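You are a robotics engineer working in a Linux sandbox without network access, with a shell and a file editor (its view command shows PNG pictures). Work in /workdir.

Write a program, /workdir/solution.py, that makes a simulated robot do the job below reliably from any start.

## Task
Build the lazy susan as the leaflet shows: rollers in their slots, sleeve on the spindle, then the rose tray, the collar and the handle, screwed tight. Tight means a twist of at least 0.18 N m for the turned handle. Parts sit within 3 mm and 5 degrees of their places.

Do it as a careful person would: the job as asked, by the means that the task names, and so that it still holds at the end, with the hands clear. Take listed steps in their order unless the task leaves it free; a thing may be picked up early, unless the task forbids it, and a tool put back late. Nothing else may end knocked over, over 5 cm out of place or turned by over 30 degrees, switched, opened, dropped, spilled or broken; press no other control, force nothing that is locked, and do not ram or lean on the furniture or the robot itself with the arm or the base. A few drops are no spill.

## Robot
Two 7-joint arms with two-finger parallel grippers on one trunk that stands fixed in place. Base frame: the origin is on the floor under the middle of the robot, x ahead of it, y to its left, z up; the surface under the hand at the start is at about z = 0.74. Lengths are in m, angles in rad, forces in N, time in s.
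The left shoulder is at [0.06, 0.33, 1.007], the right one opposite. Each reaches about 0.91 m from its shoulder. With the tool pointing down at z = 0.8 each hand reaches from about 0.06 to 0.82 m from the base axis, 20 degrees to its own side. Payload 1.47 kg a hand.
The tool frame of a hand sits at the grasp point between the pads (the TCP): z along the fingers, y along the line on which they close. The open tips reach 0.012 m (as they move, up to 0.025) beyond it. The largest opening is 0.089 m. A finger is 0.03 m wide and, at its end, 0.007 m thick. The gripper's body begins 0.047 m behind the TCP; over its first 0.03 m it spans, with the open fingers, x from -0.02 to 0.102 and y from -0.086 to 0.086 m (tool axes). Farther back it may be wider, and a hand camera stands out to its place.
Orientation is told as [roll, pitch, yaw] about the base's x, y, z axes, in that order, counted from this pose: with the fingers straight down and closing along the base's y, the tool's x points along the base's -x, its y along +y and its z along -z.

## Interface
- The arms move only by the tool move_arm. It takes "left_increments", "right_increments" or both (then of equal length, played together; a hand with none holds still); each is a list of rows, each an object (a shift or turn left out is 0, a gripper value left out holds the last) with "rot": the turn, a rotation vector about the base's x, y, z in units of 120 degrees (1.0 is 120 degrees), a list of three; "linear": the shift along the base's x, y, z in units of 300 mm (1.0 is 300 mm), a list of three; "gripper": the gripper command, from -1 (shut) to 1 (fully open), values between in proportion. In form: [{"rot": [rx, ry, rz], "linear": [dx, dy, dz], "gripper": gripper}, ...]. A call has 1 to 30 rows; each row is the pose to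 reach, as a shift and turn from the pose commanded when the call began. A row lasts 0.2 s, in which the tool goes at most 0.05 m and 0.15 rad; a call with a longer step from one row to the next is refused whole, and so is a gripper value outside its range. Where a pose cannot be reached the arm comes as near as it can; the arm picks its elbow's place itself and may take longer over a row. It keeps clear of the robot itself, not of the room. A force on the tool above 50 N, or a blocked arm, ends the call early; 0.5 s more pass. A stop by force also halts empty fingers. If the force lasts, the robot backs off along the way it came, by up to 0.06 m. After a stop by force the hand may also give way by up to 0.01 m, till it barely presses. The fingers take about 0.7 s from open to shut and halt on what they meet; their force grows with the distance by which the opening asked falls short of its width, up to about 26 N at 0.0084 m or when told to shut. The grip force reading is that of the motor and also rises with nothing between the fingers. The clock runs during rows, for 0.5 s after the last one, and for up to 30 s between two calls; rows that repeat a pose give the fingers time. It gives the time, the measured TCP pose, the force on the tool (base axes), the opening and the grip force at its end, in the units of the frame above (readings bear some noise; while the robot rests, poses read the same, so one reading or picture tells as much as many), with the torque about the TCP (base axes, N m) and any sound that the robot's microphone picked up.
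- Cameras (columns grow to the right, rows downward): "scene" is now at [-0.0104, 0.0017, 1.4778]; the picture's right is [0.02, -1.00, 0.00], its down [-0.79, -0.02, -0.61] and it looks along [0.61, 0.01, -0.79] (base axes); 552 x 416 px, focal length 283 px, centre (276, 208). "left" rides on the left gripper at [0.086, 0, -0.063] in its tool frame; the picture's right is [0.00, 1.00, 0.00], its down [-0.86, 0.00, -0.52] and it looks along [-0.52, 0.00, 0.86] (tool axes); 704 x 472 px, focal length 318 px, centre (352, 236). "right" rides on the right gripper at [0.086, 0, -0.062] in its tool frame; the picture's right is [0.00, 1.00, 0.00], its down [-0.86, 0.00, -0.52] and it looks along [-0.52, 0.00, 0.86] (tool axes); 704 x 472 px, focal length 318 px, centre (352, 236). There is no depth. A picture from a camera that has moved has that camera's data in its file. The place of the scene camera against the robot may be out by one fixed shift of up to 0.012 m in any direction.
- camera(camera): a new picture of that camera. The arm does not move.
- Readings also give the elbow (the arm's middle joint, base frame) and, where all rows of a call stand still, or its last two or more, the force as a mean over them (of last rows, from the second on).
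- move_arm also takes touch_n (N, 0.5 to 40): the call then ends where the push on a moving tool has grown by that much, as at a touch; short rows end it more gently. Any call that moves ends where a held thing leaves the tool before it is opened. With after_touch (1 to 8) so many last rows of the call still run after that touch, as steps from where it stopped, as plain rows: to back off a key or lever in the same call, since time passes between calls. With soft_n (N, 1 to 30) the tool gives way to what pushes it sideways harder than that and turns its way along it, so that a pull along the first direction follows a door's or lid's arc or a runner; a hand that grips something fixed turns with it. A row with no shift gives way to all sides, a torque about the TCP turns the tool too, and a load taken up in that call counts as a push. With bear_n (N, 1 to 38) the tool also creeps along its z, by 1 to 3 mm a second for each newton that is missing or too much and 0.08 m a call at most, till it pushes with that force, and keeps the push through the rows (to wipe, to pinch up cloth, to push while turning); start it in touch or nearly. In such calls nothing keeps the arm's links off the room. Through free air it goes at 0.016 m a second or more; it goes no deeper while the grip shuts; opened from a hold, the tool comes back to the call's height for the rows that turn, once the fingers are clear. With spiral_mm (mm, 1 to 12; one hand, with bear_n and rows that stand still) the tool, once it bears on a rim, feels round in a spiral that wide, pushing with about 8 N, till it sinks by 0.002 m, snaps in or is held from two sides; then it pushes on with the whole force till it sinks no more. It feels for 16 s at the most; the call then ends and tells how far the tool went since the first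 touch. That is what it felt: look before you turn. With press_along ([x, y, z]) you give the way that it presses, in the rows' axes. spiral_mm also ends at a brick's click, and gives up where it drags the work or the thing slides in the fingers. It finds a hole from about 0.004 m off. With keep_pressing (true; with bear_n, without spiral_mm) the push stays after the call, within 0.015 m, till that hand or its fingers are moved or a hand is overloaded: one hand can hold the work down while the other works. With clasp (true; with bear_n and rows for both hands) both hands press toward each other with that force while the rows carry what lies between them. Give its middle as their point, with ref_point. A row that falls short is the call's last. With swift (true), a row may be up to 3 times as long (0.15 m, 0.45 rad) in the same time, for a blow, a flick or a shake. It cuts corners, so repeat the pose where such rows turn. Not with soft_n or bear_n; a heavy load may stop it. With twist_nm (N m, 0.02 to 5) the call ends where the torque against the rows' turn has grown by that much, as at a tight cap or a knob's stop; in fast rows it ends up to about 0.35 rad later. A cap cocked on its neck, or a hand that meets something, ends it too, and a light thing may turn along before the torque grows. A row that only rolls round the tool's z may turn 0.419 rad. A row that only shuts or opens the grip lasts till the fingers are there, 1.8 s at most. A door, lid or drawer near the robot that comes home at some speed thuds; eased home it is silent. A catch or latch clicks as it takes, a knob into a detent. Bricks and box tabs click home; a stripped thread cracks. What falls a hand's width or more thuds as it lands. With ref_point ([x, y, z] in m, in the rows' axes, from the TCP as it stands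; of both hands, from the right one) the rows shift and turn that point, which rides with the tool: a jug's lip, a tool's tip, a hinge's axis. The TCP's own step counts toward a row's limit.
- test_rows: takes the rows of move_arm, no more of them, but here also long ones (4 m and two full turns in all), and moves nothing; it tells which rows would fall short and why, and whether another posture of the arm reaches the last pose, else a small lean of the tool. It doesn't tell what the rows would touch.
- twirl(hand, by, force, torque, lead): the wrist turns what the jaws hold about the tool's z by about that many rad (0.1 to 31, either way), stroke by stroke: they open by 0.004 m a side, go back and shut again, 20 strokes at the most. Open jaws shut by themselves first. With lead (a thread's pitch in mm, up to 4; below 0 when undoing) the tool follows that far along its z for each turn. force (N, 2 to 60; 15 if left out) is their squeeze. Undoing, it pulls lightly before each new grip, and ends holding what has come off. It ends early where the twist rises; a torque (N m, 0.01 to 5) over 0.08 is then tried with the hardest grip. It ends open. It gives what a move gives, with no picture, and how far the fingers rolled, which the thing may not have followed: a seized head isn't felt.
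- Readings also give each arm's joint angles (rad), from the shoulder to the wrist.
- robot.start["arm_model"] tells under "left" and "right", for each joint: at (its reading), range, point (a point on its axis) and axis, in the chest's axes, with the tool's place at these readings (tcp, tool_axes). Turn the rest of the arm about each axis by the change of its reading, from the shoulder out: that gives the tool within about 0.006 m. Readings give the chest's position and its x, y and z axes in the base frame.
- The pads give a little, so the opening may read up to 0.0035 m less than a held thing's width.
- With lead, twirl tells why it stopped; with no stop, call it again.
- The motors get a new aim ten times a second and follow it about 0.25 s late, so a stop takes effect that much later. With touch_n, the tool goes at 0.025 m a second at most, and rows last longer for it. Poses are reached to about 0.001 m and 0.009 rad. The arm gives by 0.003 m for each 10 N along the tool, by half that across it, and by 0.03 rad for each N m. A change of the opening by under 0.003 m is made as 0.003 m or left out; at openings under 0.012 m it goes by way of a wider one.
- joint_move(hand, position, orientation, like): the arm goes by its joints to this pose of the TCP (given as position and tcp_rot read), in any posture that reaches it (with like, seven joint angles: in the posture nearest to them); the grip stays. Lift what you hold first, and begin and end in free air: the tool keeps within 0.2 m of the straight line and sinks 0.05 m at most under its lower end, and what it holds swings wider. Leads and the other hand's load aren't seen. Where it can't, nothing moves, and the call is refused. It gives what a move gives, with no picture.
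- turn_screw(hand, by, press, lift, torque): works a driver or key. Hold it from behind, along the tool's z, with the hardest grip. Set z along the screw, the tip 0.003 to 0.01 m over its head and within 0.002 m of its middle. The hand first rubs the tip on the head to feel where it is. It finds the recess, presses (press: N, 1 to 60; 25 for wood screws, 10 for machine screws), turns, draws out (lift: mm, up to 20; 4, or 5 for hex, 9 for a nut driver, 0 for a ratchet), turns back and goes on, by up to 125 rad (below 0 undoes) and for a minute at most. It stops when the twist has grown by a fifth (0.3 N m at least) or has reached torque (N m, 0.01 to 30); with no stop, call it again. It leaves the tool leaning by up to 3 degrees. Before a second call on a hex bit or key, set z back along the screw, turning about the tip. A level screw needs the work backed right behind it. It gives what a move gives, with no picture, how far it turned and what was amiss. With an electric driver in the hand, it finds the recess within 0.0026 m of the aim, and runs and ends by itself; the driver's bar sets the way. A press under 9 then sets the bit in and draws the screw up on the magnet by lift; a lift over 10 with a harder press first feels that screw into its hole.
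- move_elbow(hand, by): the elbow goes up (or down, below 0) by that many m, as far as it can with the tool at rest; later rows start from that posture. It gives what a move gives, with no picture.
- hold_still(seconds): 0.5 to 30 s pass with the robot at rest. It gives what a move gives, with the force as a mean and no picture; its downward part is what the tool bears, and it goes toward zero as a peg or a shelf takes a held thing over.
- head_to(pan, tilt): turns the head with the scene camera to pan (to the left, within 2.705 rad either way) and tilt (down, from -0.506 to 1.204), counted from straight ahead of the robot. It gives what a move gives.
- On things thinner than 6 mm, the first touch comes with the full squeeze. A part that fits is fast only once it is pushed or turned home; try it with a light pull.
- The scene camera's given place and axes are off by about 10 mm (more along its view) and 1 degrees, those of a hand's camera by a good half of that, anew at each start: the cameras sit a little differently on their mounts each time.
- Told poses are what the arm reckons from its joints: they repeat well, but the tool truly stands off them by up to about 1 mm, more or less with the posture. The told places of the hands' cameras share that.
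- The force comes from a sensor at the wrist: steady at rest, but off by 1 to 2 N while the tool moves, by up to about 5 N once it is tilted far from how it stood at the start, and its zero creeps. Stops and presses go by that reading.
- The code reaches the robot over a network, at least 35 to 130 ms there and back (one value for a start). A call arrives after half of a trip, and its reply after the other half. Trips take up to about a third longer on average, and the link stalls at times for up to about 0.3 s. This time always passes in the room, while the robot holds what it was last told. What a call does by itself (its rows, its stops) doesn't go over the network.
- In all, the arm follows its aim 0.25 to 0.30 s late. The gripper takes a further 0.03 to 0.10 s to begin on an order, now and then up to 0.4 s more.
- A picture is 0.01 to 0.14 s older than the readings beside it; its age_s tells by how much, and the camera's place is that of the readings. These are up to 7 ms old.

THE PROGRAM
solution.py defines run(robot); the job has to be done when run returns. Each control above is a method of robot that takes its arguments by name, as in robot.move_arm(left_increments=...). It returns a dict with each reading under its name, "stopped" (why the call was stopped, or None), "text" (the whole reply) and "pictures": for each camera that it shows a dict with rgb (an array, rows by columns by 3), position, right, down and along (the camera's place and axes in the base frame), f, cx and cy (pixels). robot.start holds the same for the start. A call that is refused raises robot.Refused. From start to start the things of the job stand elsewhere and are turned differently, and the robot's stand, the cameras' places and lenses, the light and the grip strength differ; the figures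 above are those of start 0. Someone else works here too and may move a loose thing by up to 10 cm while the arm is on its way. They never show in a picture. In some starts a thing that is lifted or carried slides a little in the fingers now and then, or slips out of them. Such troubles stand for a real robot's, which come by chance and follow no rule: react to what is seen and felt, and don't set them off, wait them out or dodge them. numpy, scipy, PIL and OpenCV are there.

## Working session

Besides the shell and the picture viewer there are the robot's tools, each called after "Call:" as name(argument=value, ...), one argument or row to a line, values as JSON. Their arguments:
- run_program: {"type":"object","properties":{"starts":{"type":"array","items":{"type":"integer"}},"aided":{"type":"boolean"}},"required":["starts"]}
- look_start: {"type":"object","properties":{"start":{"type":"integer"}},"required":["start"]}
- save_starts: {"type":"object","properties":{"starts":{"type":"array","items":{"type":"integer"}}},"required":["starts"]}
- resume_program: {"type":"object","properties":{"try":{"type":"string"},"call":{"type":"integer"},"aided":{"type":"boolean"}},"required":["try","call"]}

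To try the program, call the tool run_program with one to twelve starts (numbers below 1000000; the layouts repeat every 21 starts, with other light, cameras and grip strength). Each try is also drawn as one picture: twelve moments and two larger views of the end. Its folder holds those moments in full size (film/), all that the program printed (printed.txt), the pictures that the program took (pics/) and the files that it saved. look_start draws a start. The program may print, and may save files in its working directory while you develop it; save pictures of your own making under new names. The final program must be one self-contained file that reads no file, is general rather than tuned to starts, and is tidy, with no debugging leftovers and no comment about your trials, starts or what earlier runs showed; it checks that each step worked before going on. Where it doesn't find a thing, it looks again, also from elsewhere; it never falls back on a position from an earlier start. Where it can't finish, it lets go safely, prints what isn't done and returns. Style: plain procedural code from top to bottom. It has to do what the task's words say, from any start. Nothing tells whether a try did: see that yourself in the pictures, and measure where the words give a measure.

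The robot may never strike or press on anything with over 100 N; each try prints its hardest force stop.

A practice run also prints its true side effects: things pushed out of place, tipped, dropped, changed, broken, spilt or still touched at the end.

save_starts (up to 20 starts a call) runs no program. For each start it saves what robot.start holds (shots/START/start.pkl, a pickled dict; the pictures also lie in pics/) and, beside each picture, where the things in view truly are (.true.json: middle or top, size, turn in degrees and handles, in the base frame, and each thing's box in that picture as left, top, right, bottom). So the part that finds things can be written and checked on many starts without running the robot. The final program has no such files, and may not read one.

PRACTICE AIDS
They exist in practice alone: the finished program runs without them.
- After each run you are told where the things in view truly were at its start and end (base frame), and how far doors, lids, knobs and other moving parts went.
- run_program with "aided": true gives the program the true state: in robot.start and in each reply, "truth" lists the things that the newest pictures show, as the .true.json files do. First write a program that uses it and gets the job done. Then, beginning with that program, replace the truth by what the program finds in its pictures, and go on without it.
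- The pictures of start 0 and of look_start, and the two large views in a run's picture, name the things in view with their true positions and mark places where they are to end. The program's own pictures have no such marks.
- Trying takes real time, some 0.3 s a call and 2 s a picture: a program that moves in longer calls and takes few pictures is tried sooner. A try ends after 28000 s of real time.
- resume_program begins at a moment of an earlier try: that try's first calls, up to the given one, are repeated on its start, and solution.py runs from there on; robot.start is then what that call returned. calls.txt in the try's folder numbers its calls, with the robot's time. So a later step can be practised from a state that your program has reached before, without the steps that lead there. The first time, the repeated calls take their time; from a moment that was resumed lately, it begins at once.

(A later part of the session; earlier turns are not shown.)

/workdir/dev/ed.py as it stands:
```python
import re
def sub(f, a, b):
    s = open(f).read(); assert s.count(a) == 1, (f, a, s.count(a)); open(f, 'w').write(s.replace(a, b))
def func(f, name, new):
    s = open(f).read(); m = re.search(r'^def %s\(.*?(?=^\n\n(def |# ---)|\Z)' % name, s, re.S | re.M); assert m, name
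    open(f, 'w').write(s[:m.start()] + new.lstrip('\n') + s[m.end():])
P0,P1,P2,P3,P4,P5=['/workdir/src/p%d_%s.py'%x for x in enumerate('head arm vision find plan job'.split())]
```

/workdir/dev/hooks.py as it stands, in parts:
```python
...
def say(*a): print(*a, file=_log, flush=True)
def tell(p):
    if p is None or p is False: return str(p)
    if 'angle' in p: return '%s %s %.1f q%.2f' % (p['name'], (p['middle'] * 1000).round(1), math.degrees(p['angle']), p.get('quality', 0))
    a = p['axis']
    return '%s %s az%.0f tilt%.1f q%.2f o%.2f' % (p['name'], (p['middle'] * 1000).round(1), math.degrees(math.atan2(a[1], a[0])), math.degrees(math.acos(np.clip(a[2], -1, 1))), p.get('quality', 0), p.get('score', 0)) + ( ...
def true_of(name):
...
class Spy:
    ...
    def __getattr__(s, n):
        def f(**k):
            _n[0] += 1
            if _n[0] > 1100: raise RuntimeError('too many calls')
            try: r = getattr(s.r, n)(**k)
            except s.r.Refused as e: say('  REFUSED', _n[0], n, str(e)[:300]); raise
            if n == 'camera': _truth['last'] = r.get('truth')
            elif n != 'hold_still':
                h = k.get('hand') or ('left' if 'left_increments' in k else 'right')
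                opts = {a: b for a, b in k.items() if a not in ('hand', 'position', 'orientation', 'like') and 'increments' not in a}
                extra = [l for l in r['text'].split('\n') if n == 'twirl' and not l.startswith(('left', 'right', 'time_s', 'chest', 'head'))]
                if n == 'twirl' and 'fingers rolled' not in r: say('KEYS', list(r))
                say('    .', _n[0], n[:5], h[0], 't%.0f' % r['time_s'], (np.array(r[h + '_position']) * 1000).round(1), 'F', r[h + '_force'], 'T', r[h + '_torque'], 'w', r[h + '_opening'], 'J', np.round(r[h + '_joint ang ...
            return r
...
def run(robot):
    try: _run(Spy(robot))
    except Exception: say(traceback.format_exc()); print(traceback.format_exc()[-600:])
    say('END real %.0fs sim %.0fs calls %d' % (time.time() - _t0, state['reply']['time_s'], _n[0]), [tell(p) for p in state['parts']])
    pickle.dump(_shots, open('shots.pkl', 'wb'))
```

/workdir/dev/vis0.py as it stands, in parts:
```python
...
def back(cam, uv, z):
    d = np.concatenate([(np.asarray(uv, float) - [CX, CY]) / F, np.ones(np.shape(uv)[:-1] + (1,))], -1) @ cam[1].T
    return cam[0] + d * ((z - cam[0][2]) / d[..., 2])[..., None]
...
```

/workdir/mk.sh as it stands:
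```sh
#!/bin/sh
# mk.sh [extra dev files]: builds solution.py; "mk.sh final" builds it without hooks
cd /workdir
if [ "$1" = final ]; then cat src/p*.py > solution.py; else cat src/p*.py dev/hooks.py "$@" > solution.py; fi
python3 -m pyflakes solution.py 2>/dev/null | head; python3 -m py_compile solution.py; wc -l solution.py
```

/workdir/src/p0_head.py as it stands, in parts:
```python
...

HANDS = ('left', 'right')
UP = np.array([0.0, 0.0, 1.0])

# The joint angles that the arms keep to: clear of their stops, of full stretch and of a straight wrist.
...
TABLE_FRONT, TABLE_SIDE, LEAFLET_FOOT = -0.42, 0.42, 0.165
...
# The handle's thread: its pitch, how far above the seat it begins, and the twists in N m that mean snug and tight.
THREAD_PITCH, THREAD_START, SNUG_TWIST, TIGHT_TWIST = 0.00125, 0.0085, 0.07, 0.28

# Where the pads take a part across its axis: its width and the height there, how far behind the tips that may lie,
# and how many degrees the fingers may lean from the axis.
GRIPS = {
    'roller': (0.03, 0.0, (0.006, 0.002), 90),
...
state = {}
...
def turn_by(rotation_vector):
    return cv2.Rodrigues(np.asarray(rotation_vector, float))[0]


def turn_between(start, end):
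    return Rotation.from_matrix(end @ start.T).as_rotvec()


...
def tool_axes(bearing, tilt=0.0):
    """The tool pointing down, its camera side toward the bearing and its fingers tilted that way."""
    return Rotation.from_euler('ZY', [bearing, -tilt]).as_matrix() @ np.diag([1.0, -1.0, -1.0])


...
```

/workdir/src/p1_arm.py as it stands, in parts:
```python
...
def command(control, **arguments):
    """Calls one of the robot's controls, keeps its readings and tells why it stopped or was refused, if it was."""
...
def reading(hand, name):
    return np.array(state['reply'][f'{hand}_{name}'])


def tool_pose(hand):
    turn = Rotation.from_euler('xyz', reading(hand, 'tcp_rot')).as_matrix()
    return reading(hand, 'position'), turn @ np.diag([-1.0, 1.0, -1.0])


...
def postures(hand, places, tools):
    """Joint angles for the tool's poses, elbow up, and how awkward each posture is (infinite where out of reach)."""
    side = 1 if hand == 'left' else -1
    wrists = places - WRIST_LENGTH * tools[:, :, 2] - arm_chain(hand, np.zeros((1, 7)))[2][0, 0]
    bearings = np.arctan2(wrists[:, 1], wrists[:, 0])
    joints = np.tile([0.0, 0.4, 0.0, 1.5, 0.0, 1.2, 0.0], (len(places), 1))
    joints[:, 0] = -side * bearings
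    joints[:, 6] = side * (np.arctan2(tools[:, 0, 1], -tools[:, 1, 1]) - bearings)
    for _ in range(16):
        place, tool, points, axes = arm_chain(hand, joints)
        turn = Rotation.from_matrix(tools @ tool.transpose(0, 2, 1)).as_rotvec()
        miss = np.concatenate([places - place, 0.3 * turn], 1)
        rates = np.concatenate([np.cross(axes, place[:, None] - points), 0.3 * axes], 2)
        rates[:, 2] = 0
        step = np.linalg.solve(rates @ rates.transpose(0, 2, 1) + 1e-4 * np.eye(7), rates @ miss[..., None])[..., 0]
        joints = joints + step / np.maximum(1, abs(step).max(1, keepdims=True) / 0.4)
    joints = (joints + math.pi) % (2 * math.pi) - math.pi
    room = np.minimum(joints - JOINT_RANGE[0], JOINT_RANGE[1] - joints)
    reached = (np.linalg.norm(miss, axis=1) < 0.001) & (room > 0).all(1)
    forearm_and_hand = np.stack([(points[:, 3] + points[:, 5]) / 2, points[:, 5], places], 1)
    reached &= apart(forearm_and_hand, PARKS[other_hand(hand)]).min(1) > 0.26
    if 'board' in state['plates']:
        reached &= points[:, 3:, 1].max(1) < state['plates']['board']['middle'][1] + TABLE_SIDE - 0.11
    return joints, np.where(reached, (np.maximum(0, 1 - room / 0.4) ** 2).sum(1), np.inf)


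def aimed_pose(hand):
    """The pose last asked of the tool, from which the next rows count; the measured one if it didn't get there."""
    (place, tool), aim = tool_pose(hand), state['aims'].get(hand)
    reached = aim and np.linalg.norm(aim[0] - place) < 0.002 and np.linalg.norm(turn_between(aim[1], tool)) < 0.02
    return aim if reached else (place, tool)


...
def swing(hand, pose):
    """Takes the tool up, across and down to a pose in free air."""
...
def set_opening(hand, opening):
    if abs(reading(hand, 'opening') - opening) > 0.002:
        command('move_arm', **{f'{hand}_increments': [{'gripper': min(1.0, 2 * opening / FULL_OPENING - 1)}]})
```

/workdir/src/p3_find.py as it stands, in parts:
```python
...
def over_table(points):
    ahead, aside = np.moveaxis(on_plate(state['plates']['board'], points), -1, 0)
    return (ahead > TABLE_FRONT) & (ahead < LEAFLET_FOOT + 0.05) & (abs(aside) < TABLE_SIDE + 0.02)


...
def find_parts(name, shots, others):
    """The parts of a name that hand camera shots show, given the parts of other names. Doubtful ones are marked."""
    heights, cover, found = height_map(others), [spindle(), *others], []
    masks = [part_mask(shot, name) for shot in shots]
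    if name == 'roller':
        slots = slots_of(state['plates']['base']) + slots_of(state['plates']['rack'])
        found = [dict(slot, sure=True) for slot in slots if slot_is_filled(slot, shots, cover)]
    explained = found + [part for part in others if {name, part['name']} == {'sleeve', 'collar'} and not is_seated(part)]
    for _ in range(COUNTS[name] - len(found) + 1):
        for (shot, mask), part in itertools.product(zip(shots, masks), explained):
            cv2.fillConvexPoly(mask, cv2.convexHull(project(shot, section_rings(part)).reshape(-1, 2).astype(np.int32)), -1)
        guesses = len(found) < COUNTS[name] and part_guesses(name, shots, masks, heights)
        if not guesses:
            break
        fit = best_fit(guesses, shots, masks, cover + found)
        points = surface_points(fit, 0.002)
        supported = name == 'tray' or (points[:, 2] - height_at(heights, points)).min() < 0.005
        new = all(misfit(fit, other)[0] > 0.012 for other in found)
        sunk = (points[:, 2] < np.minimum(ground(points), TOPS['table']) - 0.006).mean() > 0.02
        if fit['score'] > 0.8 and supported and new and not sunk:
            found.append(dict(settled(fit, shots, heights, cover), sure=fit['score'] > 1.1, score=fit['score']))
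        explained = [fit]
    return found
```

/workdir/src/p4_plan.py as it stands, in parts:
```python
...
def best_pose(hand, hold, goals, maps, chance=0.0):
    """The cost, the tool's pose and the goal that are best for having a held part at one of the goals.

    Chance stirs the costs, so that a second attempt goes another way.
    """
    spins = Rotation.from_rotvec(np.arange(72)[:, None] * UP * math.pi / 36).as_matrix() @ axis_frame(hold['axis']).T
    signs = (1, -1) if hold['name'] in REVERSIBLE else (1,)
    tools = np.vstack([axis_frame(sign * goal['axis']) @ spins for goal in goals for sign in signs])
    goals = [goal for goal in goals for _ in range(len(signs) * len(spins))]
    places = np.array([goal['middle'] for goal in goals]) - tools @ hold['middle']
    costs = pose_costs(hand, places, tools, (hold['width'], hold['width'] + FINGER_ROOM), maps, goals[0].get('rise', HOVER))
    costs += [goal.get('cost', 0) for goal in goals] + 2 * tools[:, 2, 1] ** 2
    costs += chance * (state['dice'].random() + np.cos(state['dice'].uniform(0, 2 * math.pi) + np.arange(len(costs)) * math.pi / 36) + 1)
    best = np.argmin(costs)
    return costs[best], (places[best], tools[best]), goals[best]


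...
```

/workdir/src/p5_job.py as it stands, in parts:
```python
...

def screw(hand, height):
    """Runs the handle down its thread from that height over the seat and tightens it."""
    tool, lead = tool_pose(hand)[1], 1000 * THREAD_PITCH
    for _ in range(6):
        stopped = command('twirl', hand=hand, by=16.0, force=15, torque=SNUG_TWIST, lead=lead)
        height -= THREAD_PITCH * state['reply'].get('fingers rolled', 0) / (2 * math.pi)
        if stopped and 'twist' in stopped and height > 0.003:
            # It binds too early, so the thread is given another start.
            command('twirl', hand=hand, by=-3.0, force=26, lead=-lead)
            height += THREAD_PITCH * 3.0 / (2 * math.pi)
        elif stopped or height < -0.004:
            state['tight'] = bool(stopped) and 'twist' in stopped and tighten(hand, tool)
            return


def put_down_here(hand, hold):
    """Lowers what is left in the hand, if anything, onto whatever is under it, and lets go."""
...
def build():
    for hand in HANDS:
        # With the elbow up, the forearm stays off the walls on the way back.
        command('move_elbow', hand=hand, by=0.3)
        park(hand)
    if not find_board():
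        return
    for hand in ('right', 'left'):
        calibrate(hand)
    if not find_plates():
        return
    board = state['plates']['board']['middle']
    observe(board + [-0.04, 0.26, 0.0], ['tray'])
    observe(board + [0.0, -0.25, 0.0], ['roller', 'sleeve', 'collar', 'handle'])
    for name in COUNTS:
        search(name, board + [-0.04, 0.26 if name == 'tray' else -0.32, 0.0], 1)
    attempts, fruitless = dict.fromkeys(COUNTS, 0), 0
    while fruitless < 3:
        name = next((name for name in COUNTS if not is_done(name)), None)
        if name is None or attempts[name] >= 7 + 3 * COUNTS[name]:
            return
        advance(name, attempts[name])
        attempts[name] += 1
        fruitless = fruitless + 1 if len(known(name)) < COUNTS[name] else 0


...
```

View /workdir/v/a.png

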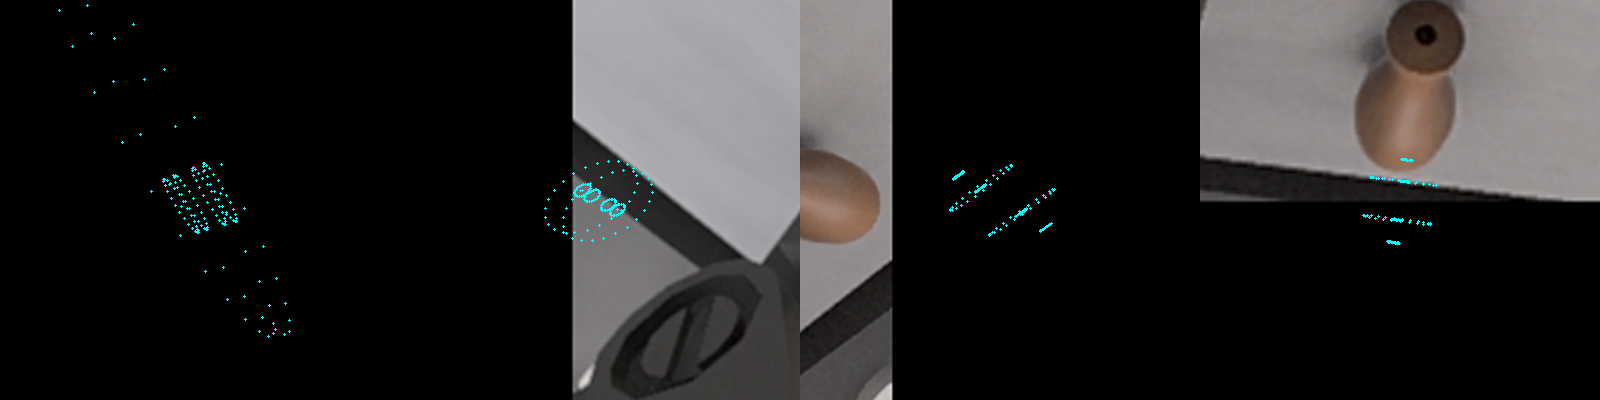

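```bash
cd /workdir && sed -n 331,333p runs/016_start20/log.txt | cut -c1-900; for r in runs/016_*; do echo $r; grep -B3 -m1 " twirl" $r/log.txt | grep move_ | tail -1 | sed 's/F \[.*J /J /' | cut -c1-90;  grep " twirl" $r/log.txt | sed "s/F \[.*J /J /; s/{.*}//" | cut -c1-200; done; grep -n "twirl" runs/016_start20/calls.txt | cut -c1-400
```

```text
    . 286 twirl l t529 [564.9 154.5 891.1] F [0.2, 0.1, 0.0] T [-0.02, 0.04, -0.01] w 0.0576 J [ 0.2  0.3  0.1 -0.6] E0.29 {'by': 16.0, 'force': 15, 'torque': 0.07, 'lead': 1.25}  ['fingers rolled: 16.005', 'strokes: 7']
    . 287 twirl l t593 [563.7 155.  889.2] F [0.3, 0.0, -0.3] T [-0.01, 0.05, -0.01] w 0.0576 J [-0.8  1.   1.5 -3.1] E0.46 {'by': 16.0, 'force': 15, 'torque': 0.07, 'lead': 1.25}  ['fingers rolled: 9.826', 'strokes: 9']
    . 288 twirl l t654 [562.5 154.9 888. ] F [0.3, 0.1, -0.2] T [-0.01, 0.07, 0.0] w 0.0581 J [-0.4  0.4  0.8 -1.8] E0.35 {'by': 16.0, 'force': 15, 'torque': 0.07, 'lead': 1.25} STOP the twist at the wrist rose to the torque asked for ['fingers rolled: 11.362', 'strokes: 6', 'stopped: the twist at the wrist rose to the torque asked for']
runs/016_start1
    . 337 move_ l t560 [572.8  99.4 892.8] J [ 0.6  0.4 -0.2 -0.3] E0.25 {'touch_n': 4} ST
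    . 338 twirl l t624 [572.3  98.6 890.1] J [ 0.3  0.4  0.1 -0.4] E0.28   ['fingers rolled: 16.005', 'strokes: 7']
    . 339 twirl l t690 [572.1  98.9 887.2] J [ 0.2  0.4  0.3 -0.7] E0.29   ['fingers rolled: 16.005', 'strokes: 7']
    . 340 twirl l t730 [571.8  99.1 886.7] J [ 0.3  0.4  0.2 -0.1] E0.28  STOP the twist at the wrist rose to the torque asked for ['fingers rolled: 5.637', 'strokes: 5', 'stopped: the twist at the wr
runs/016_start10
    . 271 move_ l t463 [566.4 254.9 893.2] J [ 0.4  0.2 -0.3  0.6] E0.30 {'touch_n': 4} ST
    . 272 twirl l t529 [566.8 254.6 890.5] J [ 0.2  0.2 -0.   0.4] E0.31   ['fingers rolled: 16.005', 'strokes: 7']
    . 273 twirl l t590 [566.7 254.2 888.4] J [-0.2  0.2  0.3 -2.7] E0.33   ['fingers rolled: 15.708', 'strokes: 6']
    . 274 twirl l t628 [566.9 255.2 887.9] J [-0.   0.2  0.2 -1.4] E0.32  STOP the twist at the wrist rose to the torque asked for ['fingers rolled: 5.393', 'strokes: 4', 'stopped: the twist at the wr
runs/016_start14
    . 317 move_ r t529 [574.1 109.8 892.5] J [ 0.6  0.8  0.1 -1.4] E-0.18 {'touch_n': 4} S
    . 318 twirl r t586 [574.2 111.  890.6] J [ 0.8  0.8 -0.2  1.9] E-0.15   ['fingers rolled: 16.005', 'strokes: 6']
    . 319 twirl r t654 [574.4 110.8 889.3] J [ 0.8  0.8 -0.2  2.2] E-0.15   ['fingers rolled: 16.005', 'strokes: 6']
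    . 320 twirl r t690 [575.2 110.6 889.1] J [0.7 0.8 0.1 0.7] E-0.17  STOP the twist at the wrist rose to the torque asked for ['fingers rolled: 5.637', 'strokes: 4', 'stopped: the twist at the wrist
runs/016_start15
    . 279 move_ l t501 [565.9 215.6 892.5] J [ 0.4  0.2 -0.2  0.4] E0.29 {'touch_n': 4} ST
    . 280 twirl l t565 [565.8 214.6 890.4] J [0.2 0.2 0.  0.1] E0.31   ['fingers rolled: 16.005', 'strokes: 7']
    . 281 twirl l t626 [565.5 214.  887.7] J [-0.2  0.3  0.4 -2.8] E0.33   ['fingers rolled: 15.533', 'strokes: 6']
    . 282 twirl l t664 [565.9 213.7 887.3] J [-0.   0.3  0.3 -1.6] E0.32  STOP the twist at the wrist rose to the torque asked for ['fingers rolled: 5.376', 'strokes: 4', 'stopped: the twist at the wr
runs/016_start16
    . 306 move_ l t513 [566.5  47.9 892.6] J [ 0.7  0.4 -0.2  1.1] E0.23 {'touch_n': 4} ST
    . 307 twirl l t570 [566.4  47.3 889.8] J [ 0.1  0.5  0.5 -2.1] E0.29   ['fingers rolled: 16.005', 'strokes: 6']
    . 308 twirl l t635 [564.7  47.4 887.1] J [ 0.   0.5  0.6 -2.3] E0.30   ['fingers rolled: 16.005', 'strokes: 6']
    . 309 twirl l t672 [566.1  47.8 886. ] J [ 0.2  0.5  0.3 -0.8] E0.27  STOP the twist at the wrist rose to the torque asked for ['fingers rolled: 5.655', 'strokes: 4', 'stopped: the twist at the wr
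runs/016_start17
    . 282 move_ l t484 [611.9 160.7 892.7] J [ 0.4  0.4 -0.1 -1.6] E0.27 {'touch_n': 4} ST
    . 283 twirl l t548 [612.2 160.5 891. ] J [ 0.1  0.5  0.3 -1.7] E0.30   ['fingers rolled: 16.005', 'strokes: 6']
    . 284 twirl l t613 [612.7 161.3 889.4] J [-0.1  0.5  0.4 -2. ] E0.32   ['fingers rolled: 16.005', 'strokes: 6']
    . 285 twirl l t649 [612.6 160.  889.1] J [ 0.1  0.4  0.2 -0.5] E0.30  STOP the twist at the wrist rose to the torque asked for ['fingers rolled: 5.568', 'strokes: 4', 'stopped: the twist at the wr
runs/016_start19
    . 284 move_ l t516 [629.   90.9 892.8] J [ 0.6  0.6 -0.2  1.7] E0.23 {'touch_n': 4} ST
    . 285 twirl l t572 [628.4  90.2 889.9] J [ 0.1  0.6  0.4 -1.5] E0.29   ['fingers rolled: 16.005', 'strokes: 6']
    . 286 twirl l t631 [629.   89.8 888.4] J [-0.1  0.7  0.6 -2.8] E0.31   ['fingers rolled: 13.963', 'strokes: 5']
    . 287 twirl l t681 [629.4  90.1 887.5] J [ 0.3  0.6  0.2 -0.3] E0.27  STOP the twist at the wrist rose to the torque asked for ['fingers rolled: 7.662', 'strokes: 5', 'stopped: the twist at the wr
runs/016_start20
    . 285 move_ l t462 [565.4 154.1 892.9] J [ 0.5  0.3 -0.2 -0.4] E0.27 {'touch_n': 4} ST
    . 286 twirl l t529 [564.9 154.5 891.1] J [ 0.2  0.3  0.1 -0.6] E0.29   ['fingers rolled: 16.005', 'strokes: 7']
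    . 287 twirl l t593 [563.7 155.  889.2] J [-0.8  1.   1.5 -3.1] E0.46   ['fingers rolled: 9.826', 'strokes: 9']
    . 288 twirl l t654 [562.5 154.9 888. ] J [-0.4  0.4  0.8 -1.8] E0.35  STOP the twist at the wrist rose to the torque asked for ['fingers rolled: 11.362', 'strokes: 6', 'stopped: the twist at the w
runs/016_start3
    . 293 move_ l t502 [645.1 156.9 892.6] J [ 0.4  0.5 -0.2  1.5] E0.25 {'touch_n': 4} ST
    . 294 twirl l t558 [645.1 157.1 890.8] J [-0.   0.6  0.4 -1.7] E0.31   ['fingers rolled: 16.005', 'strokes: 6']
    . 295 twirl l t627 [644.8 156.6 889.4] J [-0.1  0.6  0.4 -2. ] E0.32   ['fingers rolled: 16.005', 'strokes: 6']
    . 296 twirl l t664 [645.  156.9 889. ] J [ 0.2  0.5  0.2 -0.4] E0.29  STOP the twist at the wrist rose to the torque asked for ['fingers rolled: 5.358', 'strokes: 4', 'stopped: the twist at the wr
runs/016_start4
    . 289 move_ l t513 [576.9 115.7 891. ] J [ 0.6  0.4 -0.2  1.2] E0.25 {'touch_n': 4} ST
    . 290 twirl l t570 [577.7 115.  888.1] J [ 0.   0.4  0.5 -2. ] E0.31   ['hardest press of base, trunk or arm so far: 38 N', 'stops so far: 2', 'fingers rolled: 16.005', 'strokes: 6']
    . 291 twirl l t638 [577.4 114.2 885.9] J [-0.   0.5  0.5 -2.3] E0.31   ['hardest press of base, trunk or arm so far: 38 N', 'stops so far: 2', 'fingers rolled: 16.005', 'strokes: 6']
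    . 292 twirl l t676 [577.1 114.1 884.2] J [ 0.1  0.4  0.3 -0.6] E0.29  STOP the twist at the wrist rose to the torque asked for ['hardest press of base, trunk or arm so far: 38 N', 'stops so far: 2
runs/016_start8
    . 285 move_ l t513 [613.  105.6 897.6] J [ 0.7  0.5 -0.4 -2.5] E0.23 {'touch_n': 4} ST
    . 286 twirl l t580 [613.  106.9 894.2] J [ 0.   0.5  0.5 -2.5] E0.30   ['fingers rolled: 16.005', 'strokes: 6']
    . 287 twirl l t646 [614.3 106.3 892. ] J [-0.1  0.6  0.6 -2.8] E0.32   ['fingers rolled: 16.005', 'strokes: 6']
    . 288 twirl l t684 [614.2 106.4 891.3] J [ 0.1  0.5  0.3 -1.2] E0.29  STOP the twist at the wrist rose to the torque asked for ['fingers rolled: 5.568', 'strokes: 4', 'stopped: the twist at the wr
runs/016_start9
    . 277 move_ l t490 [573.7 149.1 892.6] J [ 0.5  0.3 -0.2 -0.3] E0.27 {'touch_n': 4} ST
    . 278 twirl l t557 [574.4 148.6 889.2] J [ 0.2  0.3  0.1 -0.5] E0.29   ['fingers rolled: 16.005', 'strokes: 7']
    . 279 twirl l t625 [574.  148.8 887.2] J [ 0.1  0.3  0.2 -0.8] E0.30   ['fingers rolled: 16.005', 'strokes: 7']
    . 280 twirl l t655 [574.4 149.4 886. ] J [-0.2  0.4  0.6 -2.1] E0.33  STOP the twist at the wrist rose to the torque asked for ['fingers rolled: 4.73', 'strokes: 4', 'stopped: the twist at the wri
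286:286 528.7 s twirl
287:287 592.8 s twirl
288:288 653.9 s twirl
```

```bash
cd /workdir && python3 - <<'E'
exec(open('/workdir/dev/ed.py').read())
sub(P0,"HANDS = ('left', 'right')\n","HANDS = ('left', 'right')\nSIDES = {'left': 1, 'right': -1}\n")
sub(P1,"    side = 1 if hand == 'left' else -1\n","")
sub(P1,"joints[:, 0] = -side * bearings","joints[:, 0] = -SIDES[hand] * bearings")
sub(P1,"joints[:, 6] = side * (","joints[:, 6] = SIDES[hand] * (")
sub(P0,"""THREAD_PITCH, THREAD_START, SNUG_TWIST, TIGHT_TWIST = 0.00125, 0.0085, 0.07, 0.28
""","""THREAD_PITCH, THREAD_START, SNUG_TWIST, TIGHT_TWIST = 0.00125, 0.0085, 0.07, 0.28

# The wrist's angle from which its strokes keep well clear of its stop.
WOUND_WRIST = 1.4
""")
sub(P4,"""    costs += chance *""","""    if goals[0].get('kind') == 'spindle' and hold['name'] == 'handle':
        costs += abs(SIDES[hand] * postures(hand, places, tools)[0][:, 6] - WOUND_WRIST)
    costs += chance *""")
func(P5,'tighten','''
def wind_back(hand):
    """Rolls the fingers back round the handle, to where the wrist's strokes begin."""
    place, tool = tool_pose(hand)
    roll = WOUND_WRIST - SIDES[hand] * reading(hand, 'joint angles')[6]
    if abs(roll) > 0.5:
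        follow(hand, [(place, turn_by(UP * roll * share) @ tool) for share in (0.5, 1)])


def tighten(hand):
    """Turns the snug handle on in small steps, bearing down a little, until the wrist feels that it is tight."""
    wind_back(hand)
    command('hold_still', seconds=0.5)
    slack = reading(hand, 'torque')[2]
    set_opening(hand, 0.0)
    for _ in range(24):
        place, tool = aimed_pose(hand)
        follow(hand, [(place - 0.0001 * UP, turn_by(-0.02 * UP) @ tool)])
        if reading(hand, 'torque')[2] - slack > TIGHT_TWIST:
            return True
    return False
''')
func(P5,'screw','''
def screw(hand, height):
    """Runs the handle down its thread from that height over the seat and tightens it."""
    lead = 1000 * THREAD_PITCH
    for _ in range(8):
        wind_back(hand)
        stopped = command('twirl', hand=hand, by=13.0, force=15, torque=SNUG_TWIST, lead=lead)
        height -= THREAD_PITCH * state['reply'].get('fingers rolled', 0) / (2 * math.pi)
        if stopped and 'twist' in stopped and height > 0.003:
            # It binds too early, so the thread is given another start.
            command('twirl', hand=hand, by=-2.6, force=26, lead=-lead)
            height += THREAD_PITCH * 2.6 / (2 * math.pi)
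        elif stopped or height < -0.004:
            state['tight'] = bool(stopped) and 'twist' in stopped and tighten(hand)
            return
''')
sub(P5,"""        # With the elbow up, the forearm stays off the walls on the way back.
        command('move_elbow', hand=hand, by=0.3)
""","""        # The arm unwinds on the spot first, so that its elbow stays off the walls on the way back.
        swing(hand, (tool_pose(hand)[0], tool_axes(0.0)))
""")
sub(P3,"sure=fit['score'] > 1.1, score=fit['score']))","sure=fit['score'] > 1.1 and fit['views'] > 1.1, score=fit['score'], views=fit['views']))")
sub(P3,"return (ahead > TABLE_FRONT) &","return (ahead > TABLE_FRONT + 0.01) &")
s=open('dev/hooks.py').read()
s=s.replace("""    say('END real""","""    say('PRESS', [l for l in state['reply']['text'].split('\\n') if 'so far' in l])
    say('END real""")
s=s.replace("(' ?' if p.get('sure') is False else '')","(' v%.1f' % p['views'] if 'views' in p else '') + (' ?' if p.get('sure') is False else '')")
open('dev/hooks.py','w').write(s)
E
cat > dev/drops.py <<'E'

# ======== development: lets parts go at random moments of a carry
import os
_dice = np.random.default_rng(int(time.time() * 1000 + os.getpid()) % 2 ** 31)
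_left = {'roller': 2, 'sleeve': 1, 'tray': 1, 'collar': 1, 'handle': 1}
_carrying = [None]
_convey, _follow = convey, follow
def convey(hand, hold, pose):
    _carrying[0] = hold['name'] if _left[hold['name']] > 0 and _dice.random() < 0.7 else None
    try: return _convey(hand, hold, pose)
    finally: _carrying[0] = None
def follow(hand, poses, stride=0.04, **options):
    if _carrying[0] and len(poses) > 3:
        name, _carrying[0] = _carrying[0], None
        _left[name] -= 1
        k = int(_dice.integers(1, len(poses) + 1))
        steps = [aimed_pose(hand)]
        _follow(hand, poses[:max(1, k - 3)], stride)
        start = aimed_pose(hand)
        rows = [{'linear': ((p - start[0]) / 0.3).tolist(), 'rot': (turn_between(start[1], t) / math.radians(120)).tolist(), 'gripper': 0.4}
                for p, t in poses[max(1, k - 3):k + 1]] or [{'gripper': 0.4}]
        if command('move_arm', **{f'{hand}_increments': rows}) == 'refused':
            set_opening(hand, 0.06)
        say('DROPPED', name, k, 'of', len(poses), 'call', _n[0], tool_pose(hand)[0])
        command('hold_still', seconds=1.0)
        set_opening(hand, 0.0)
        state['aims'][hand] = None
        return 'the held thing left the tool'
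    return _follow(hand, poses, stride, **options)
E
sed -i 's/_n\[0\] > 1100/_n[0] > 1600/' dev/hooks.py; ./mk.sh dev/drops.py; cat > chk <<'E'
#!/bin/sh
for r in "$@"; do echo "== $r $(head -3 $r/printed.txt)"; grep -h "STOP\|FAILED\|SEARCH\|REFUSED\|TIGHT\|PUT DOWN\|Traceback\|DROPPED\|so far\|-> None" $r/log.txt | grep -v "twist\|touch\|sank\|felt" | sed 's/F \[.*E-\?0\.[0-9]* / /; s/; the commanded.*//' | cut -c1-150; done
E
chmod +x chk
```

```text
1572 solution.py
```

Call:
run_program(
  starts=[4,9,0,2,5,6,7,11,12,13,18,20],
  aided=true,
)

```text
start 4: the program ran to its end; ended at 2194 s after 1213 calls; force stops 0; side effects: susan handle on the floor; picture: runs/017_start4/film.png
truly, at the start (base frame, m): round green base middle [0.573, 0.11, 0.794], turned -89.0 degrees; black roller middle [0.528, -0.091, 0.765], turned -179.0 degrees; black roller middle [0.593, -0.09, 0.765], turned -179.0 degrees; black roller middle [0.658, -0.089, 0.765], turned -179.0 degrees; brass sleeve middle [0.726, -0.062, 0.772], turned 80.0 degrees; rose tray middle [0.556, 0.358, 0.765], turned 6.0 degrees; brass collar middle [0.591, -0.185, 0.75], turned -104.0 degrees; turned handle middle [0.528, -0.289, 0.76], turned -125.0 degrees; lazy susan project board middle [0.608, 0.11, 0.754], turned -89.0 degrees
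truly, at the end (base frame, m): rose tray middle [0.573, 0.108, 0.801], turned -4.0 degrees; brass collar middle [0.573, 0.108, 0.826], turned -35.0 degrees; turned handle middle [0.347, -1.096, 0.018], turned -3.0 degrees
Not done: handle

start 9: the program ran to its end; ended at 1172 s after 543 calls; force stops 0; side effects: none; picture: runs/017_start9/film.png
truly, at the start (base frame, m): round green base middle [0.574, 0.149, 0.794], turned -90.0 degrees; black roller middle [0.524, -0.051, 0.765], turned 180.0 degrees; black roller middle [0.589, -0.051, 0.765], turned 180.0 degrees; black roller middle [0.654, -0.051, 0.765], turned 180.0 degrees; brass sleeve middle [0.659, 0.024, 0.772], turned -84.0 degrees; rose tray middle [0.598, 0.429, 0.765], turned -119.0 degrees; brass collar middle [0.568, -0.131, 0.75], turned -80.0 degrees; turned handle middle [0.542, -0.208, 0.764], turned 162.0 degrees; lazy susan project board middle [0.609, 0.149, 0.754], turned -90.0 degrees; yellow t-shirt middle [0.889, 0.307, 0.775], its own corners (two of the hem, then the upper outer ends) [[0.913, 0.247, 0.741], [0.866, 0.297, 0.741], [0.899, 0.412, 0.741], [0.928, 0.331, 0.741]], the middle of its top edge [0.91, 0.322, 0.817], 17% lying open
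truly, at the end (base frame, m): rose tray middle [0.57, 0.144, 0.801], turned -137.0 degrees; brass collar middle [0.569, 0.145, 0.826], turned -15.0 degrees; turned handle middle [0.569, 0.145, 0.861], turned -153.0 degrees

start 0: the program ran to its end; ended at 3171 s after 1514 calls; force stops 0; side effects: none; picture: runs/017_start0/film.png
truly, at the start (base frame, m): round green base middle [0.626, 0.056, 0.794], turned -90.0 degrees; black roller middle [0.577, -0.144, 0.765], turned -180.0 degrees; black roller middle [0.642, -0.144, 0.765], turned -180.0 degrees; black roller middle [0.707, -0.143, 0.765], turned -180.0 degrees; brass sleeve middle [0.754, -0.124, 0.772], turned 97.0 degrees; rose tray middle [0.603, 0.323, 0.765], turned -168.0 degrees; brass collar middle [0.64, -0.243, 0.75], turned 127.0 degrees; turned handle middle [0.601, -0.312, 0.764], turned 134.0 degrees; lazy susan project board middle [0.661, 0.057, 0.754], turned -90.0 degrees
truly, at the end (base frame, m): round green base middle [0.626, 0.056, 0.794], turned -90.0 degrees; black roller middle [0.595, 0.003, 0.767], turned -30.0 degrees; black roller middle [0.595, 0.11, 0.767], turned -150.0 degrees; brass sleeve middle [0.754, -0.124, 0.772], turned 97.0 degrees; rose tray middle [0.603, 0.323, 0.765], turned -168.0 degrees; brass collar middle [0.64, -0.243, 0.75], turned 127.0 degrees; turned handle middle [0.597, -0.316, 0.764], turned -160.0 degrees
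Not done: roller, sleeve, tray, collar, handle

start 2: the program ran to its end; ended at 1222 s after 586 calls; force stops 0; side effects: none; picture: runs/017_start2/film.png
truly, at the start (base frame, m): round green base middle [0.584, 0.215, 0.794], turned -9.0 degrees; black roller middle [0.522, 0.007, 0.765], turned -178.0 degrees; black roller middle [0.587, 0.009, 0.765], turned -178.0 degrees; black roller middle [0.652, 0.011, 0.765], turned -178.0 degrees; brass sleeve middle [0.7, 0.058, 0.772], turned 115.0 degrees; rose tray middle [0.586, 0.504, 0.765], turned 179.0 degrees; brass collar middle [0.524, 0.063, 0.75], turned 1.0 degrees; turned handle middle [0.465, 0.059, 0.764], turned 86.0 degrees; lazy susan project board middle [0.601, 0.209, 0.754], turned -88.0 degrees
truly, at the end (base frame, m): rose tray middle [0.585, 0.216, 0.801], turned 144.0 degrees; brass collar middle [0.585, 0.215, 0.826], turned 31.0 degrees; turned handle middle [0.584, 0.215, 0.861], turned 112.0 degrees

start 5: the program ran to its end; ended at 1277 s after 648 calls; force stops 0; side effects: none; picture: runs/017_start5/film.png
truly, at the start (base frame, m): round green base middle [0.565, 0.155, 0.794], turned -90.0 degrees; black roller middle [0.515, -0.045, 0.765], turned -180.0 degrees; black roller middle [0.58, -0.045, 0.765], turned -180.0 degrees; black roller middle [0.645, -0.045, 0.765], turned -180.0 degrees; brass sleeve middle [0.713, 0.151, 0.772], turned 68.0 degrees; rose tray middle [0.533, 0.437, 0.765], turned -178.0 degrees; brass collar middle [0.594, 0.015, 0.75], turned 89.0 degrees; turned handle middle [0.538, -0.133, 0.764], turned -168.0 degrees; lazy susan project board middle [0.6, 0.155, 0.754],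 turned -90.0 degrees
truly, at the end (base frame, m): rose tray middle [0.565, 0.155, 0.801], turned 123.0 degrees; brass collar middle [0.565, 0.155, 0.826], turned 98.0 degrees; turned handle middle [0.565, 0.155, 0.861], turned 42.0 degrees

start 6: the program ran to its end; ended at 987 s after 456 calls; force stops 0; side effects: none; picture: runs/017_start6/film.png
truly, at the start (base frame, m): round green base middle [0.576, 0.143, 0.794], turned -89.0 degrees; black roller middle [0.529, -0.057, 0.765], turned -179.0 degrees; black roller middle [0.594, -0.057, 0.765], turned -179.0 degrees; black roller middle [0.659, -0.056, 0.765], turned -179.0 degrees; brass sleeve middle [0.725, -0.087, 0.772], turned 14.0 degrees; rose tray middle [0.54, 0.419, 0.765], turned -167.0 degrees; brass collar middle [0.497, -0.008, 0.75], turned 157.0 degrees; turned handle middle [0.591, -0.207, 0.777], turned 91.0 degrees; lazy susan project board middle [0.611, 0.144, 0.754], turned -89.0 degrees
truly, at the end (base frame, m): rose tray middle [0.571, 0.14, 0.801], turned 170.0 degrees; brass collar middle [0.571, 0.14, 0.826], turned 155.0 degrees; turned handle middle [0.571, 0.14, 0.861], turned -158.0 degrees

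start 7: the program ran to its end; ended at 1123 s after 491 calls; force stops 0; side effects: none; picture: runs/017_start7/film.png
truly, at the start (base frame, m): round green base middle [0.615, 0.105, 0.794], turned -90.0 degrees; black roller middle [0.565, -0.095, 0.765], turned -180.0 degrees; black roller middle [0.63, -0.095, 0.765], turned -180.0 degrees; black roller middle [0.695, -0.095, 0.765], turned -180.0 degrees; brass sleeve middle [0.769, 0.116, 0.772], turned 35.0 degrees; rose tray middle [0.557, 0.397, 0.765], turned 2.0 degrees; brass collar middle [0.653, -0.163, 0.75], turned -18.0 degrees; turned handle middle [0.592, -0.248, 0.764], turned -112.0 degrees; lazy susan project board middle [0.65, 0.105, 0.754], turned -90.0 degrees
truly, at the end (base frame, m): rose tray middle [0.615, 0.106, 0.801], turned -60.0 degrees; brass collar middle [0.615, 0.106, 0.826], turned -84.0 degrees; turned handle middle [0.614, 0.107, 0.861], turned 87.0 degrees

start 11: the program ran to its end; ended at 1147 s after 525 calls; force stops 0; side effects: none; picture: runs/017_start11/film.png
truly, at the start (base frame, m): round green base middle [0.667, 0.051, 0.794], turned -90.0 degrees; black roller middle [0.618, -0.149, 0.765], turned 180.0 degrees; black roller middle [0.683, -0.149, 0.765], turned 180.0 degrees; black roller middle [0.748, -0.149, 0.765], turned 180.0 degrees; brass sleeve middle [0.797, -0.222, 0.772], turned 142.0 degrees; rose tray middle [0.706, 0.35, 0.765], turned -67.0 degrees; brass collar middle [0.604, -0.343, 0.749], turned -166.0 degrees; turned handle middle [0.713, -0.223, 0.764], turned -8.0 degrees; lazy susan project board middle [0.702, 0.051, 0.754], turned -90.0 degrees
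truly, at the end (base frame, m): rose tray middle [0.667, 0.052, 0.801], turned -127.0 degrees; brass collar middle [0.666, 0.051, 0.826], turned -98.0 degrees; turned handle middle [0.667, 0.051, 0.861], turned 156.0 degrees

start 12: the program ran to its end; ended at 1263 s after 635 calls; force stops 0; side effects: none; picture: runs/017_start12/film.png
truly, at the start (base frame, m): round green base middle [0.618, 0.164, 0.794], turned -89.0 degrees; black roller middle [0.571, -0.036, 0.765], turned -179.0 degrees; black roller middle [0.636, -0.036, 0.765], turned -179.0 degrees; black roller middle [0.701, -0.035, 0.765], turned -179.0 degrees; brass sleeve middle [0.789, -0.128, 0.772], turned 135.0 degrees; rose tray middle [0.613, 0.459, 0.765], turned 62.0 degrees; brass collar middle [0.5, 0.004, 0.748], turned -61.0 degrees; turned handle middle [0.589, -0.104, 0.764], turned -62.0 degrees
truly, at the end (base frame, m): rose tray middle [0.619, 0.16, 0.801], turned 36.0 degrees; brass collar middle [0.619, 0.16, 0.826], turned -62.0 degrees; turned handle middle [0.618, 0.16, 0.861], turned -12.0 degrees

start 13: the program ran to its end; ended at 861 s after 423 calls; force stops 0; side effects: none; picture: runs/017_start13/film.png
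truly, at the start (base frame, m): round green base middle [0.599, 0.104, 0.794], turned 52.0 degrees; black roller middle [0.522, -0.057, 0.765], turned 180.0 degrees; black roller middle [0.587, -0.057, 0.765], turned 180.0 degrees; black roller middle [0.652, -0.057, 0.765], turned 180.0 degrees; brass sleeve middle [0.683, -0.136, 0.772], turned -73.0 degrees; rose tray middle [0.545, 0.438, 0.765], turned -69.0 degrees; brass collar middle [0.531, -0.152, 0.75], turned 90.0 degrees; turned handle middle [0.581, -0.207, 0.777], turned 90.0 degrees; lazy susan project board middle [0.607, 0.143, 0.754], turned -90.0 degrees
truly, at the end (base frame, m): rose tray middle [0.598, 0.102, 0.801], turned -83.0 degrees; brass collar middle [0.598, 0.102, 0.826], turned 84.0 degrees; turned handle middle [0.597, 0.102, 0.861], turned -112.0 degrees

start 18: the program ran to its end; ended at 1288 s after 616 calls; force stops 0; side effects: none; picture: runs/017_start18/film.png
truly, at the start (base frame, m): round green base middle [0.709, 0.093, 0.794], turned -95.0 degrees; black roller middle [0.615, -0.095, 0.765], turned -180.0 degrees; black roller middle [0.68, -0.095, 0.765], turned -180.0 degrees; black roller middle [0.745, -0.095, 0.765], turned -180.0 degrees; brass sleeve middle [0.795, -0.174, 0.772], turned -143.0 degrees; rose tray middle [0.641, 0.394, 0.765], turned 7.0 degrees; brass collar middle [0.666, -0.154, 0.75], turned 48.0 degrees; turned handle middle [0.642, -0.256, 0.764], turned -64.0 degrees; lazy susan project board middle [0.7, 0.105, 0.754], turned -90.0 degrees
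truly, at the end (base frame, m): rose tray middle [0.708, 0.094, 0.801], turned 10.0 degrees; brass collar middle [0.708, 0.093, 0.826], turned 47.0 degrees; turned handle middle [0.707, 0.093, 0.861], turned 8.0 degrees

start 20: the program ran to its end; ended at 1081 s after 530 calls; force stops 0; side effects: none; picture: runs/017_start20/film.png
truly, at the start (base frame, m): round green base middle [0.565, 0.155, 0.794], turned -90.0 degrees; black roller middle [0.515, -0.045, 0.765], turned -180.0 degrees; black roller middle [0.58, -0.045, 0.765], turned -180.0 degrees; black roller middle [0.645, -0.045, 0.765], turned -180.0 degrees; brass sleeve middle [0.695, 0.145, 0.772], turned -54.0 degrees; rose tray middle [0.507, 0.451, 0.765], turned 119.0 degrees; brass collar middle [0.6, -0.143, 0.75], turned 161.0 degrees; turned handle middle [0.449, 0.008, 0.76], turned -164.0 degrees; lazy susan project board middle [0.6, 0.155, 0.754], turned -90.0 degrees
truly, at the end (base frame, m): rose tray middle [0.565, 0.157, 0.801], turned 89.0 degrees; brass collar middle [0.565, 0.157, 0.826], turned 118.0 degrees; turned handle middle [0.565, 0.157, 0.861], turned -53.0 degrees
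```

```bash
cd /workdir; ./chk runs/017_start{2,5,6,7,9,11,12,13,18,20}
```

```text
== runs/017_start2 
DROPPED roller 11 of 12 call 63 [0.5284 0.1855 0.894 ]
  PUT DOWN HERE call 65
DROPPED roller 4 of 7 call 119 [0.5908 0.2284 0.8958]
  PUT DOWN HERE call 121
SEARCH roller [0.5908 0.2286 0.77  ]
SEARCH roller [0.5943 0.5159 0.7555]
DROPPED tray 12 of 14 call 328 [0.5836 0.2376 0.8974]
  PUT DOWN HERE call 330
SEARCH tray [0.5839 0.2376 0.77  ]
DROPPED handle 2 of 11 call 492 [0.4222 0.1317 0.8795]
  PUT DOWN HERE call 494
SEARCH handle [0.4221 0.1315 0.77  ]
  TIGHT [0.08, 0.02, 0.3]
== runs/017_start5 
SEARCH sleeve [ 0.5596 -0.1658  0.746 ]
DROPPED roller 9 of 9 call 76 [0.5379 0.0986 0.8949]
  PUT DOWN HERE call 78
DROPPED roller 4 of 16 call 109 [0.6268 0.0457 0.8861]
  PUT DOWN HERE call 111
SEARCH roller [0.6263 0.0456 0.77  ]
DROPPED sleeve 1 of 8 call 352 [0.6915 0.1504 0.8876]
  PUT DOWN HERE call 354
DROPPED tray 6 of 13 call 438 [0.5491 0.2955 0.894 ]
  PUT DOWN HERE call 440
SEARCH collar [0.7726 0.3663 0.765 ]
DROPPED handle 2 of 20 call 559 [ 0.53   -0.1163  0.8551]
  PUT DOWN HERE call 561
  TIGHT [0.04, 0.02, 0.34]
== runs/017_start6 
DROPPED roller 4 of 12 call 90 [0.5783 0.0379 0.8928]
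  PUT DOWN HERE call 92
DROPPED roller 11 of 12 call 114 [0.5524 0.2026 0.8928]
  PUT DOWN HERE call 116
SEARCH roller [0.553  0.2028 0.77  ]
  REFUSED 130 joint_move it found no way there; nothing moved
SEARCH roller [0.5604 0.1074 0.7839]
DROPPED sleeve 2 of 13 call 248 [ 0.6968 -0.0503  0.8743]
  PUT DOWN HERE call 250
DROPPED tray 2 of 13 call 300 [0.5453 0.3729 0.8871]
  PUT DOWN HERE call 302
DROPPED collar 2 of 9 call 358 [0.5156 0.0302 0.8741]
  PUT DOWN HERE call 360
  TIGHT [-0.05, -0.04, 0.3]
== runs/017_start7 
SEARCH sleeve [ 0.61  -0.216  0.746]
DROPPED roller 10 of 11 call 72 [0.5745 0.0554 0.893 ]
  PUT DOWN HERE call 74
DROPPED roller 8 of 12 call 96 [0.5918 0.0858 0.8963]
  PUT DOWN HERE call 98
  LAST LOOK FAILED
  PICK FAILED
SEARCH roller [0.587  0.0572 0.7718]
DROPPED sleeve 8 of 9 call 247 [0.6126 0.1093 0.9147]
  PUT DOWN HERE call 249
DROPPED tray 5 of 14 call 306 [0.5795 0.2836 0.8936]
  PUT DOWN HERE call 308
  REFUSED 403 move_arm row 1 steps farther than a row can; nothing moved
DROPPED handle 5 of 13 call 404 [ 0.5821 -0.2034  0.8553]
  PUT DOWN HERE call 406
  TIGHT [0.04, 0.08, 0.29]
== runs/017_start9 
DROPPED roller 9 of 9 call 62 [0.5519 0.0903 0.894 ]
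  PUT DOWN HERE call 64
DROPPED roller 1 of 7 call 86 [ 0.5825 -0.0276  0.8619]
  PUT DOWN HERE call 88
DROPPED sleeve 5 of 9 call 207 [0.6055 0.1034 0.9112]
  PUT DOWN HERE call 209
DROPPED tray 13 of 13 call 266 [0.575  0.1519 0.8981]
  PUT DOWN HERE call 268
SEARCH tray [0.5744 0.1509 0.77  ]
DROPPED collar 7 of 13 call 353 [0.5692 0.0291 0.8794]
  PUT DOWN HERE call 355
DROPPED handle 5 of 20 call 447 [0.4375 0.0738 0.8753]
  PUT DOWN HERE call 449
  TIGHT [-0.07, 0.0, 0.29]
== runs/017_start11 
DROPPED roller 9 of 11 call 93 [ 0.6346 -0.013   0.8949]
  PUT DOWN HERE call 95
DROPPED roller 2 of 7 call 119 [ 0.6498 -0.052   0.8983]
  PUT DOWN HERE call 121
DROPPED tray 10 of 14 call 243 [0.6761 0.1195 0.8969]
  PUT DOWN HERE call 245
SEARCH tray [0.6763 0.119  0.77  ]
SEARCH collar [0.8676 0.1932 0.7654]
DROPPED collar 11 of 18 call 360 [ 0.641  -0.0868  0.8687]
  PUT DOWN HERE call 362
DROPPED handle 11 of 15 call 427 [ 0.5368 -0.0883  0.874 ]
  PUT DOWN HERE call 429
  TIGHT [0.05, -0.09, 0.29]
== runs/017_start12 
DROPPED roller 6 of 7 call 89 [0.5956 0.1047 0.8942]
  PUT DOWN HERE call 91
SEARCH roller [0.5961 0.1044 0.77  ]
  REFUSED 150 move_arm row 1 steps farther than a row can; nothing moved
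DROPPED roller 11 of 11 call 151 [0.6466 0.1087 0.8943]
  PUT DOWN HERE call 153
SEARCH roller [0.6462 0.1086 0.77  ]
DROPPED sleeve 7 of 15 call 219 [0.6995 0.0158 0.873 ]
  PUT DOWN HERE call 221
DROPPED tray 7 of 14 call 293 [0.6165 0.2982 0.8934]
  PUT DOWN HERE call 295
SEARCH collar [0.8238 0.3634 0.7723]
SEARCH collar [0.8306 0.3037 0.7615]
PLAN call 392 collar [842.4 296.2 757.9] az42 tilt99.1 q0.54 o1.10 v2.0 -> None
SEARCH collar [0.8424 0.2962 0.7579]
DROPPED handle 2 of 16 call 546 [0.4578 0.0774 0.8766]
  PUT DOWN HERE call 548
  TIGHT [0.12, -0.05, 0.3]
== runs/017_start13 
  REFUSED 61 move_arm row 1 steps farther than a row can; nothing moved
DROPPED roller 12 of 13 call 62 [0.6517 0.0712 0.8963]
  PUT DOWN HERE call 64
SEARCH roller [0.6522 0.0713 0.77  ]
  REFUSED 91 move_arm row 1 steps farther than a row can; nothing moved
DROPPED roller 1 of 4 call 92 [0.6535 0.0636 0.8936]
  PUT DOWN HERE call 94
DROPPED sleeve 2 of 12 call 208 [ 0.6672 -0.0922  0.8752]
  PUT DOWN HERE call 210
DROPPED tray 5 of 16 call 262 [0.5623 0.3262 0.887 ]
  PUT DOWN HERE call 264
DROPPED handle 11 of 14 call 355 [0.5948 0.0548 0.9108]
  PUT DOWN HERE call 357
  TIGHT [-0.08, -0.04, 0.32]
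== runs/017_start18 
DROPPED roller 1 of 12 call 66 [ 0.7409 -0.0721  0.8637]
  PUT DOWN HERE call 68
DROPPED roller 6 of 16 call 94 [ 0.7113 -0.0449  0.8532]
  PUT DOWN HERE call 96
DROPPED sleeve 13 of 13 call 258 [0.6997 0.0926 0.9087]
  PUT DOWN HERE call 260
DROPPED tray 5 of 14 call 312 [0.6666 0.28   0.893 ]
  PUT DOWN HERE call 314
SEARCH collar [0.8799 0.2804 0.7773]
DROPPED collar 3 of 13 call 459 [ 0.6757 -0.0977  0.8508]
  PUT DOWN HERE call 461
DROPPED handle 10 of 14 call 526 [ 0.5215 -0.0513  0.8792]
  PUT DOWN HERE call 528
  TIGHT [-0.04, 0.01, 0.32]
== runs/017_start20 
SEARCH sleeve [ 0.5588 -0.1661  0.746 ]
  REFUSED 83 move_arm row 1 steps farther than a row can; nothing moved
DROPPED roller 4 of 10 call 84 [ 0.6419 -0.046   0.8589]
  PUT DOWN HERE call 86
DROPPED roller 8 of 13 call 111 [0.5746 0.1268 0.897 ]
  PUT DOWN HERE call 113
SEARCH roller [0.5749 0.1261 0.77  ]
DROPPED tray 14 of 14 call 263 [0.5619 0.1545 0.8992]
  PUT DOWN HERE call 265
SEARCH tray [0.5613 0.1547 0.77  ]
DROPPED collar 7 of 14 call 341 [0.5789 0.0177 0.8672]
  PUT DOWN HERE call 343
DROPPED handle 5 of 13 call 433 [0.4542 0.0378 0.8782]
  PUT DOWN HERE call 435
  TIGHT [0.07, 0.04, 0.27]
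```

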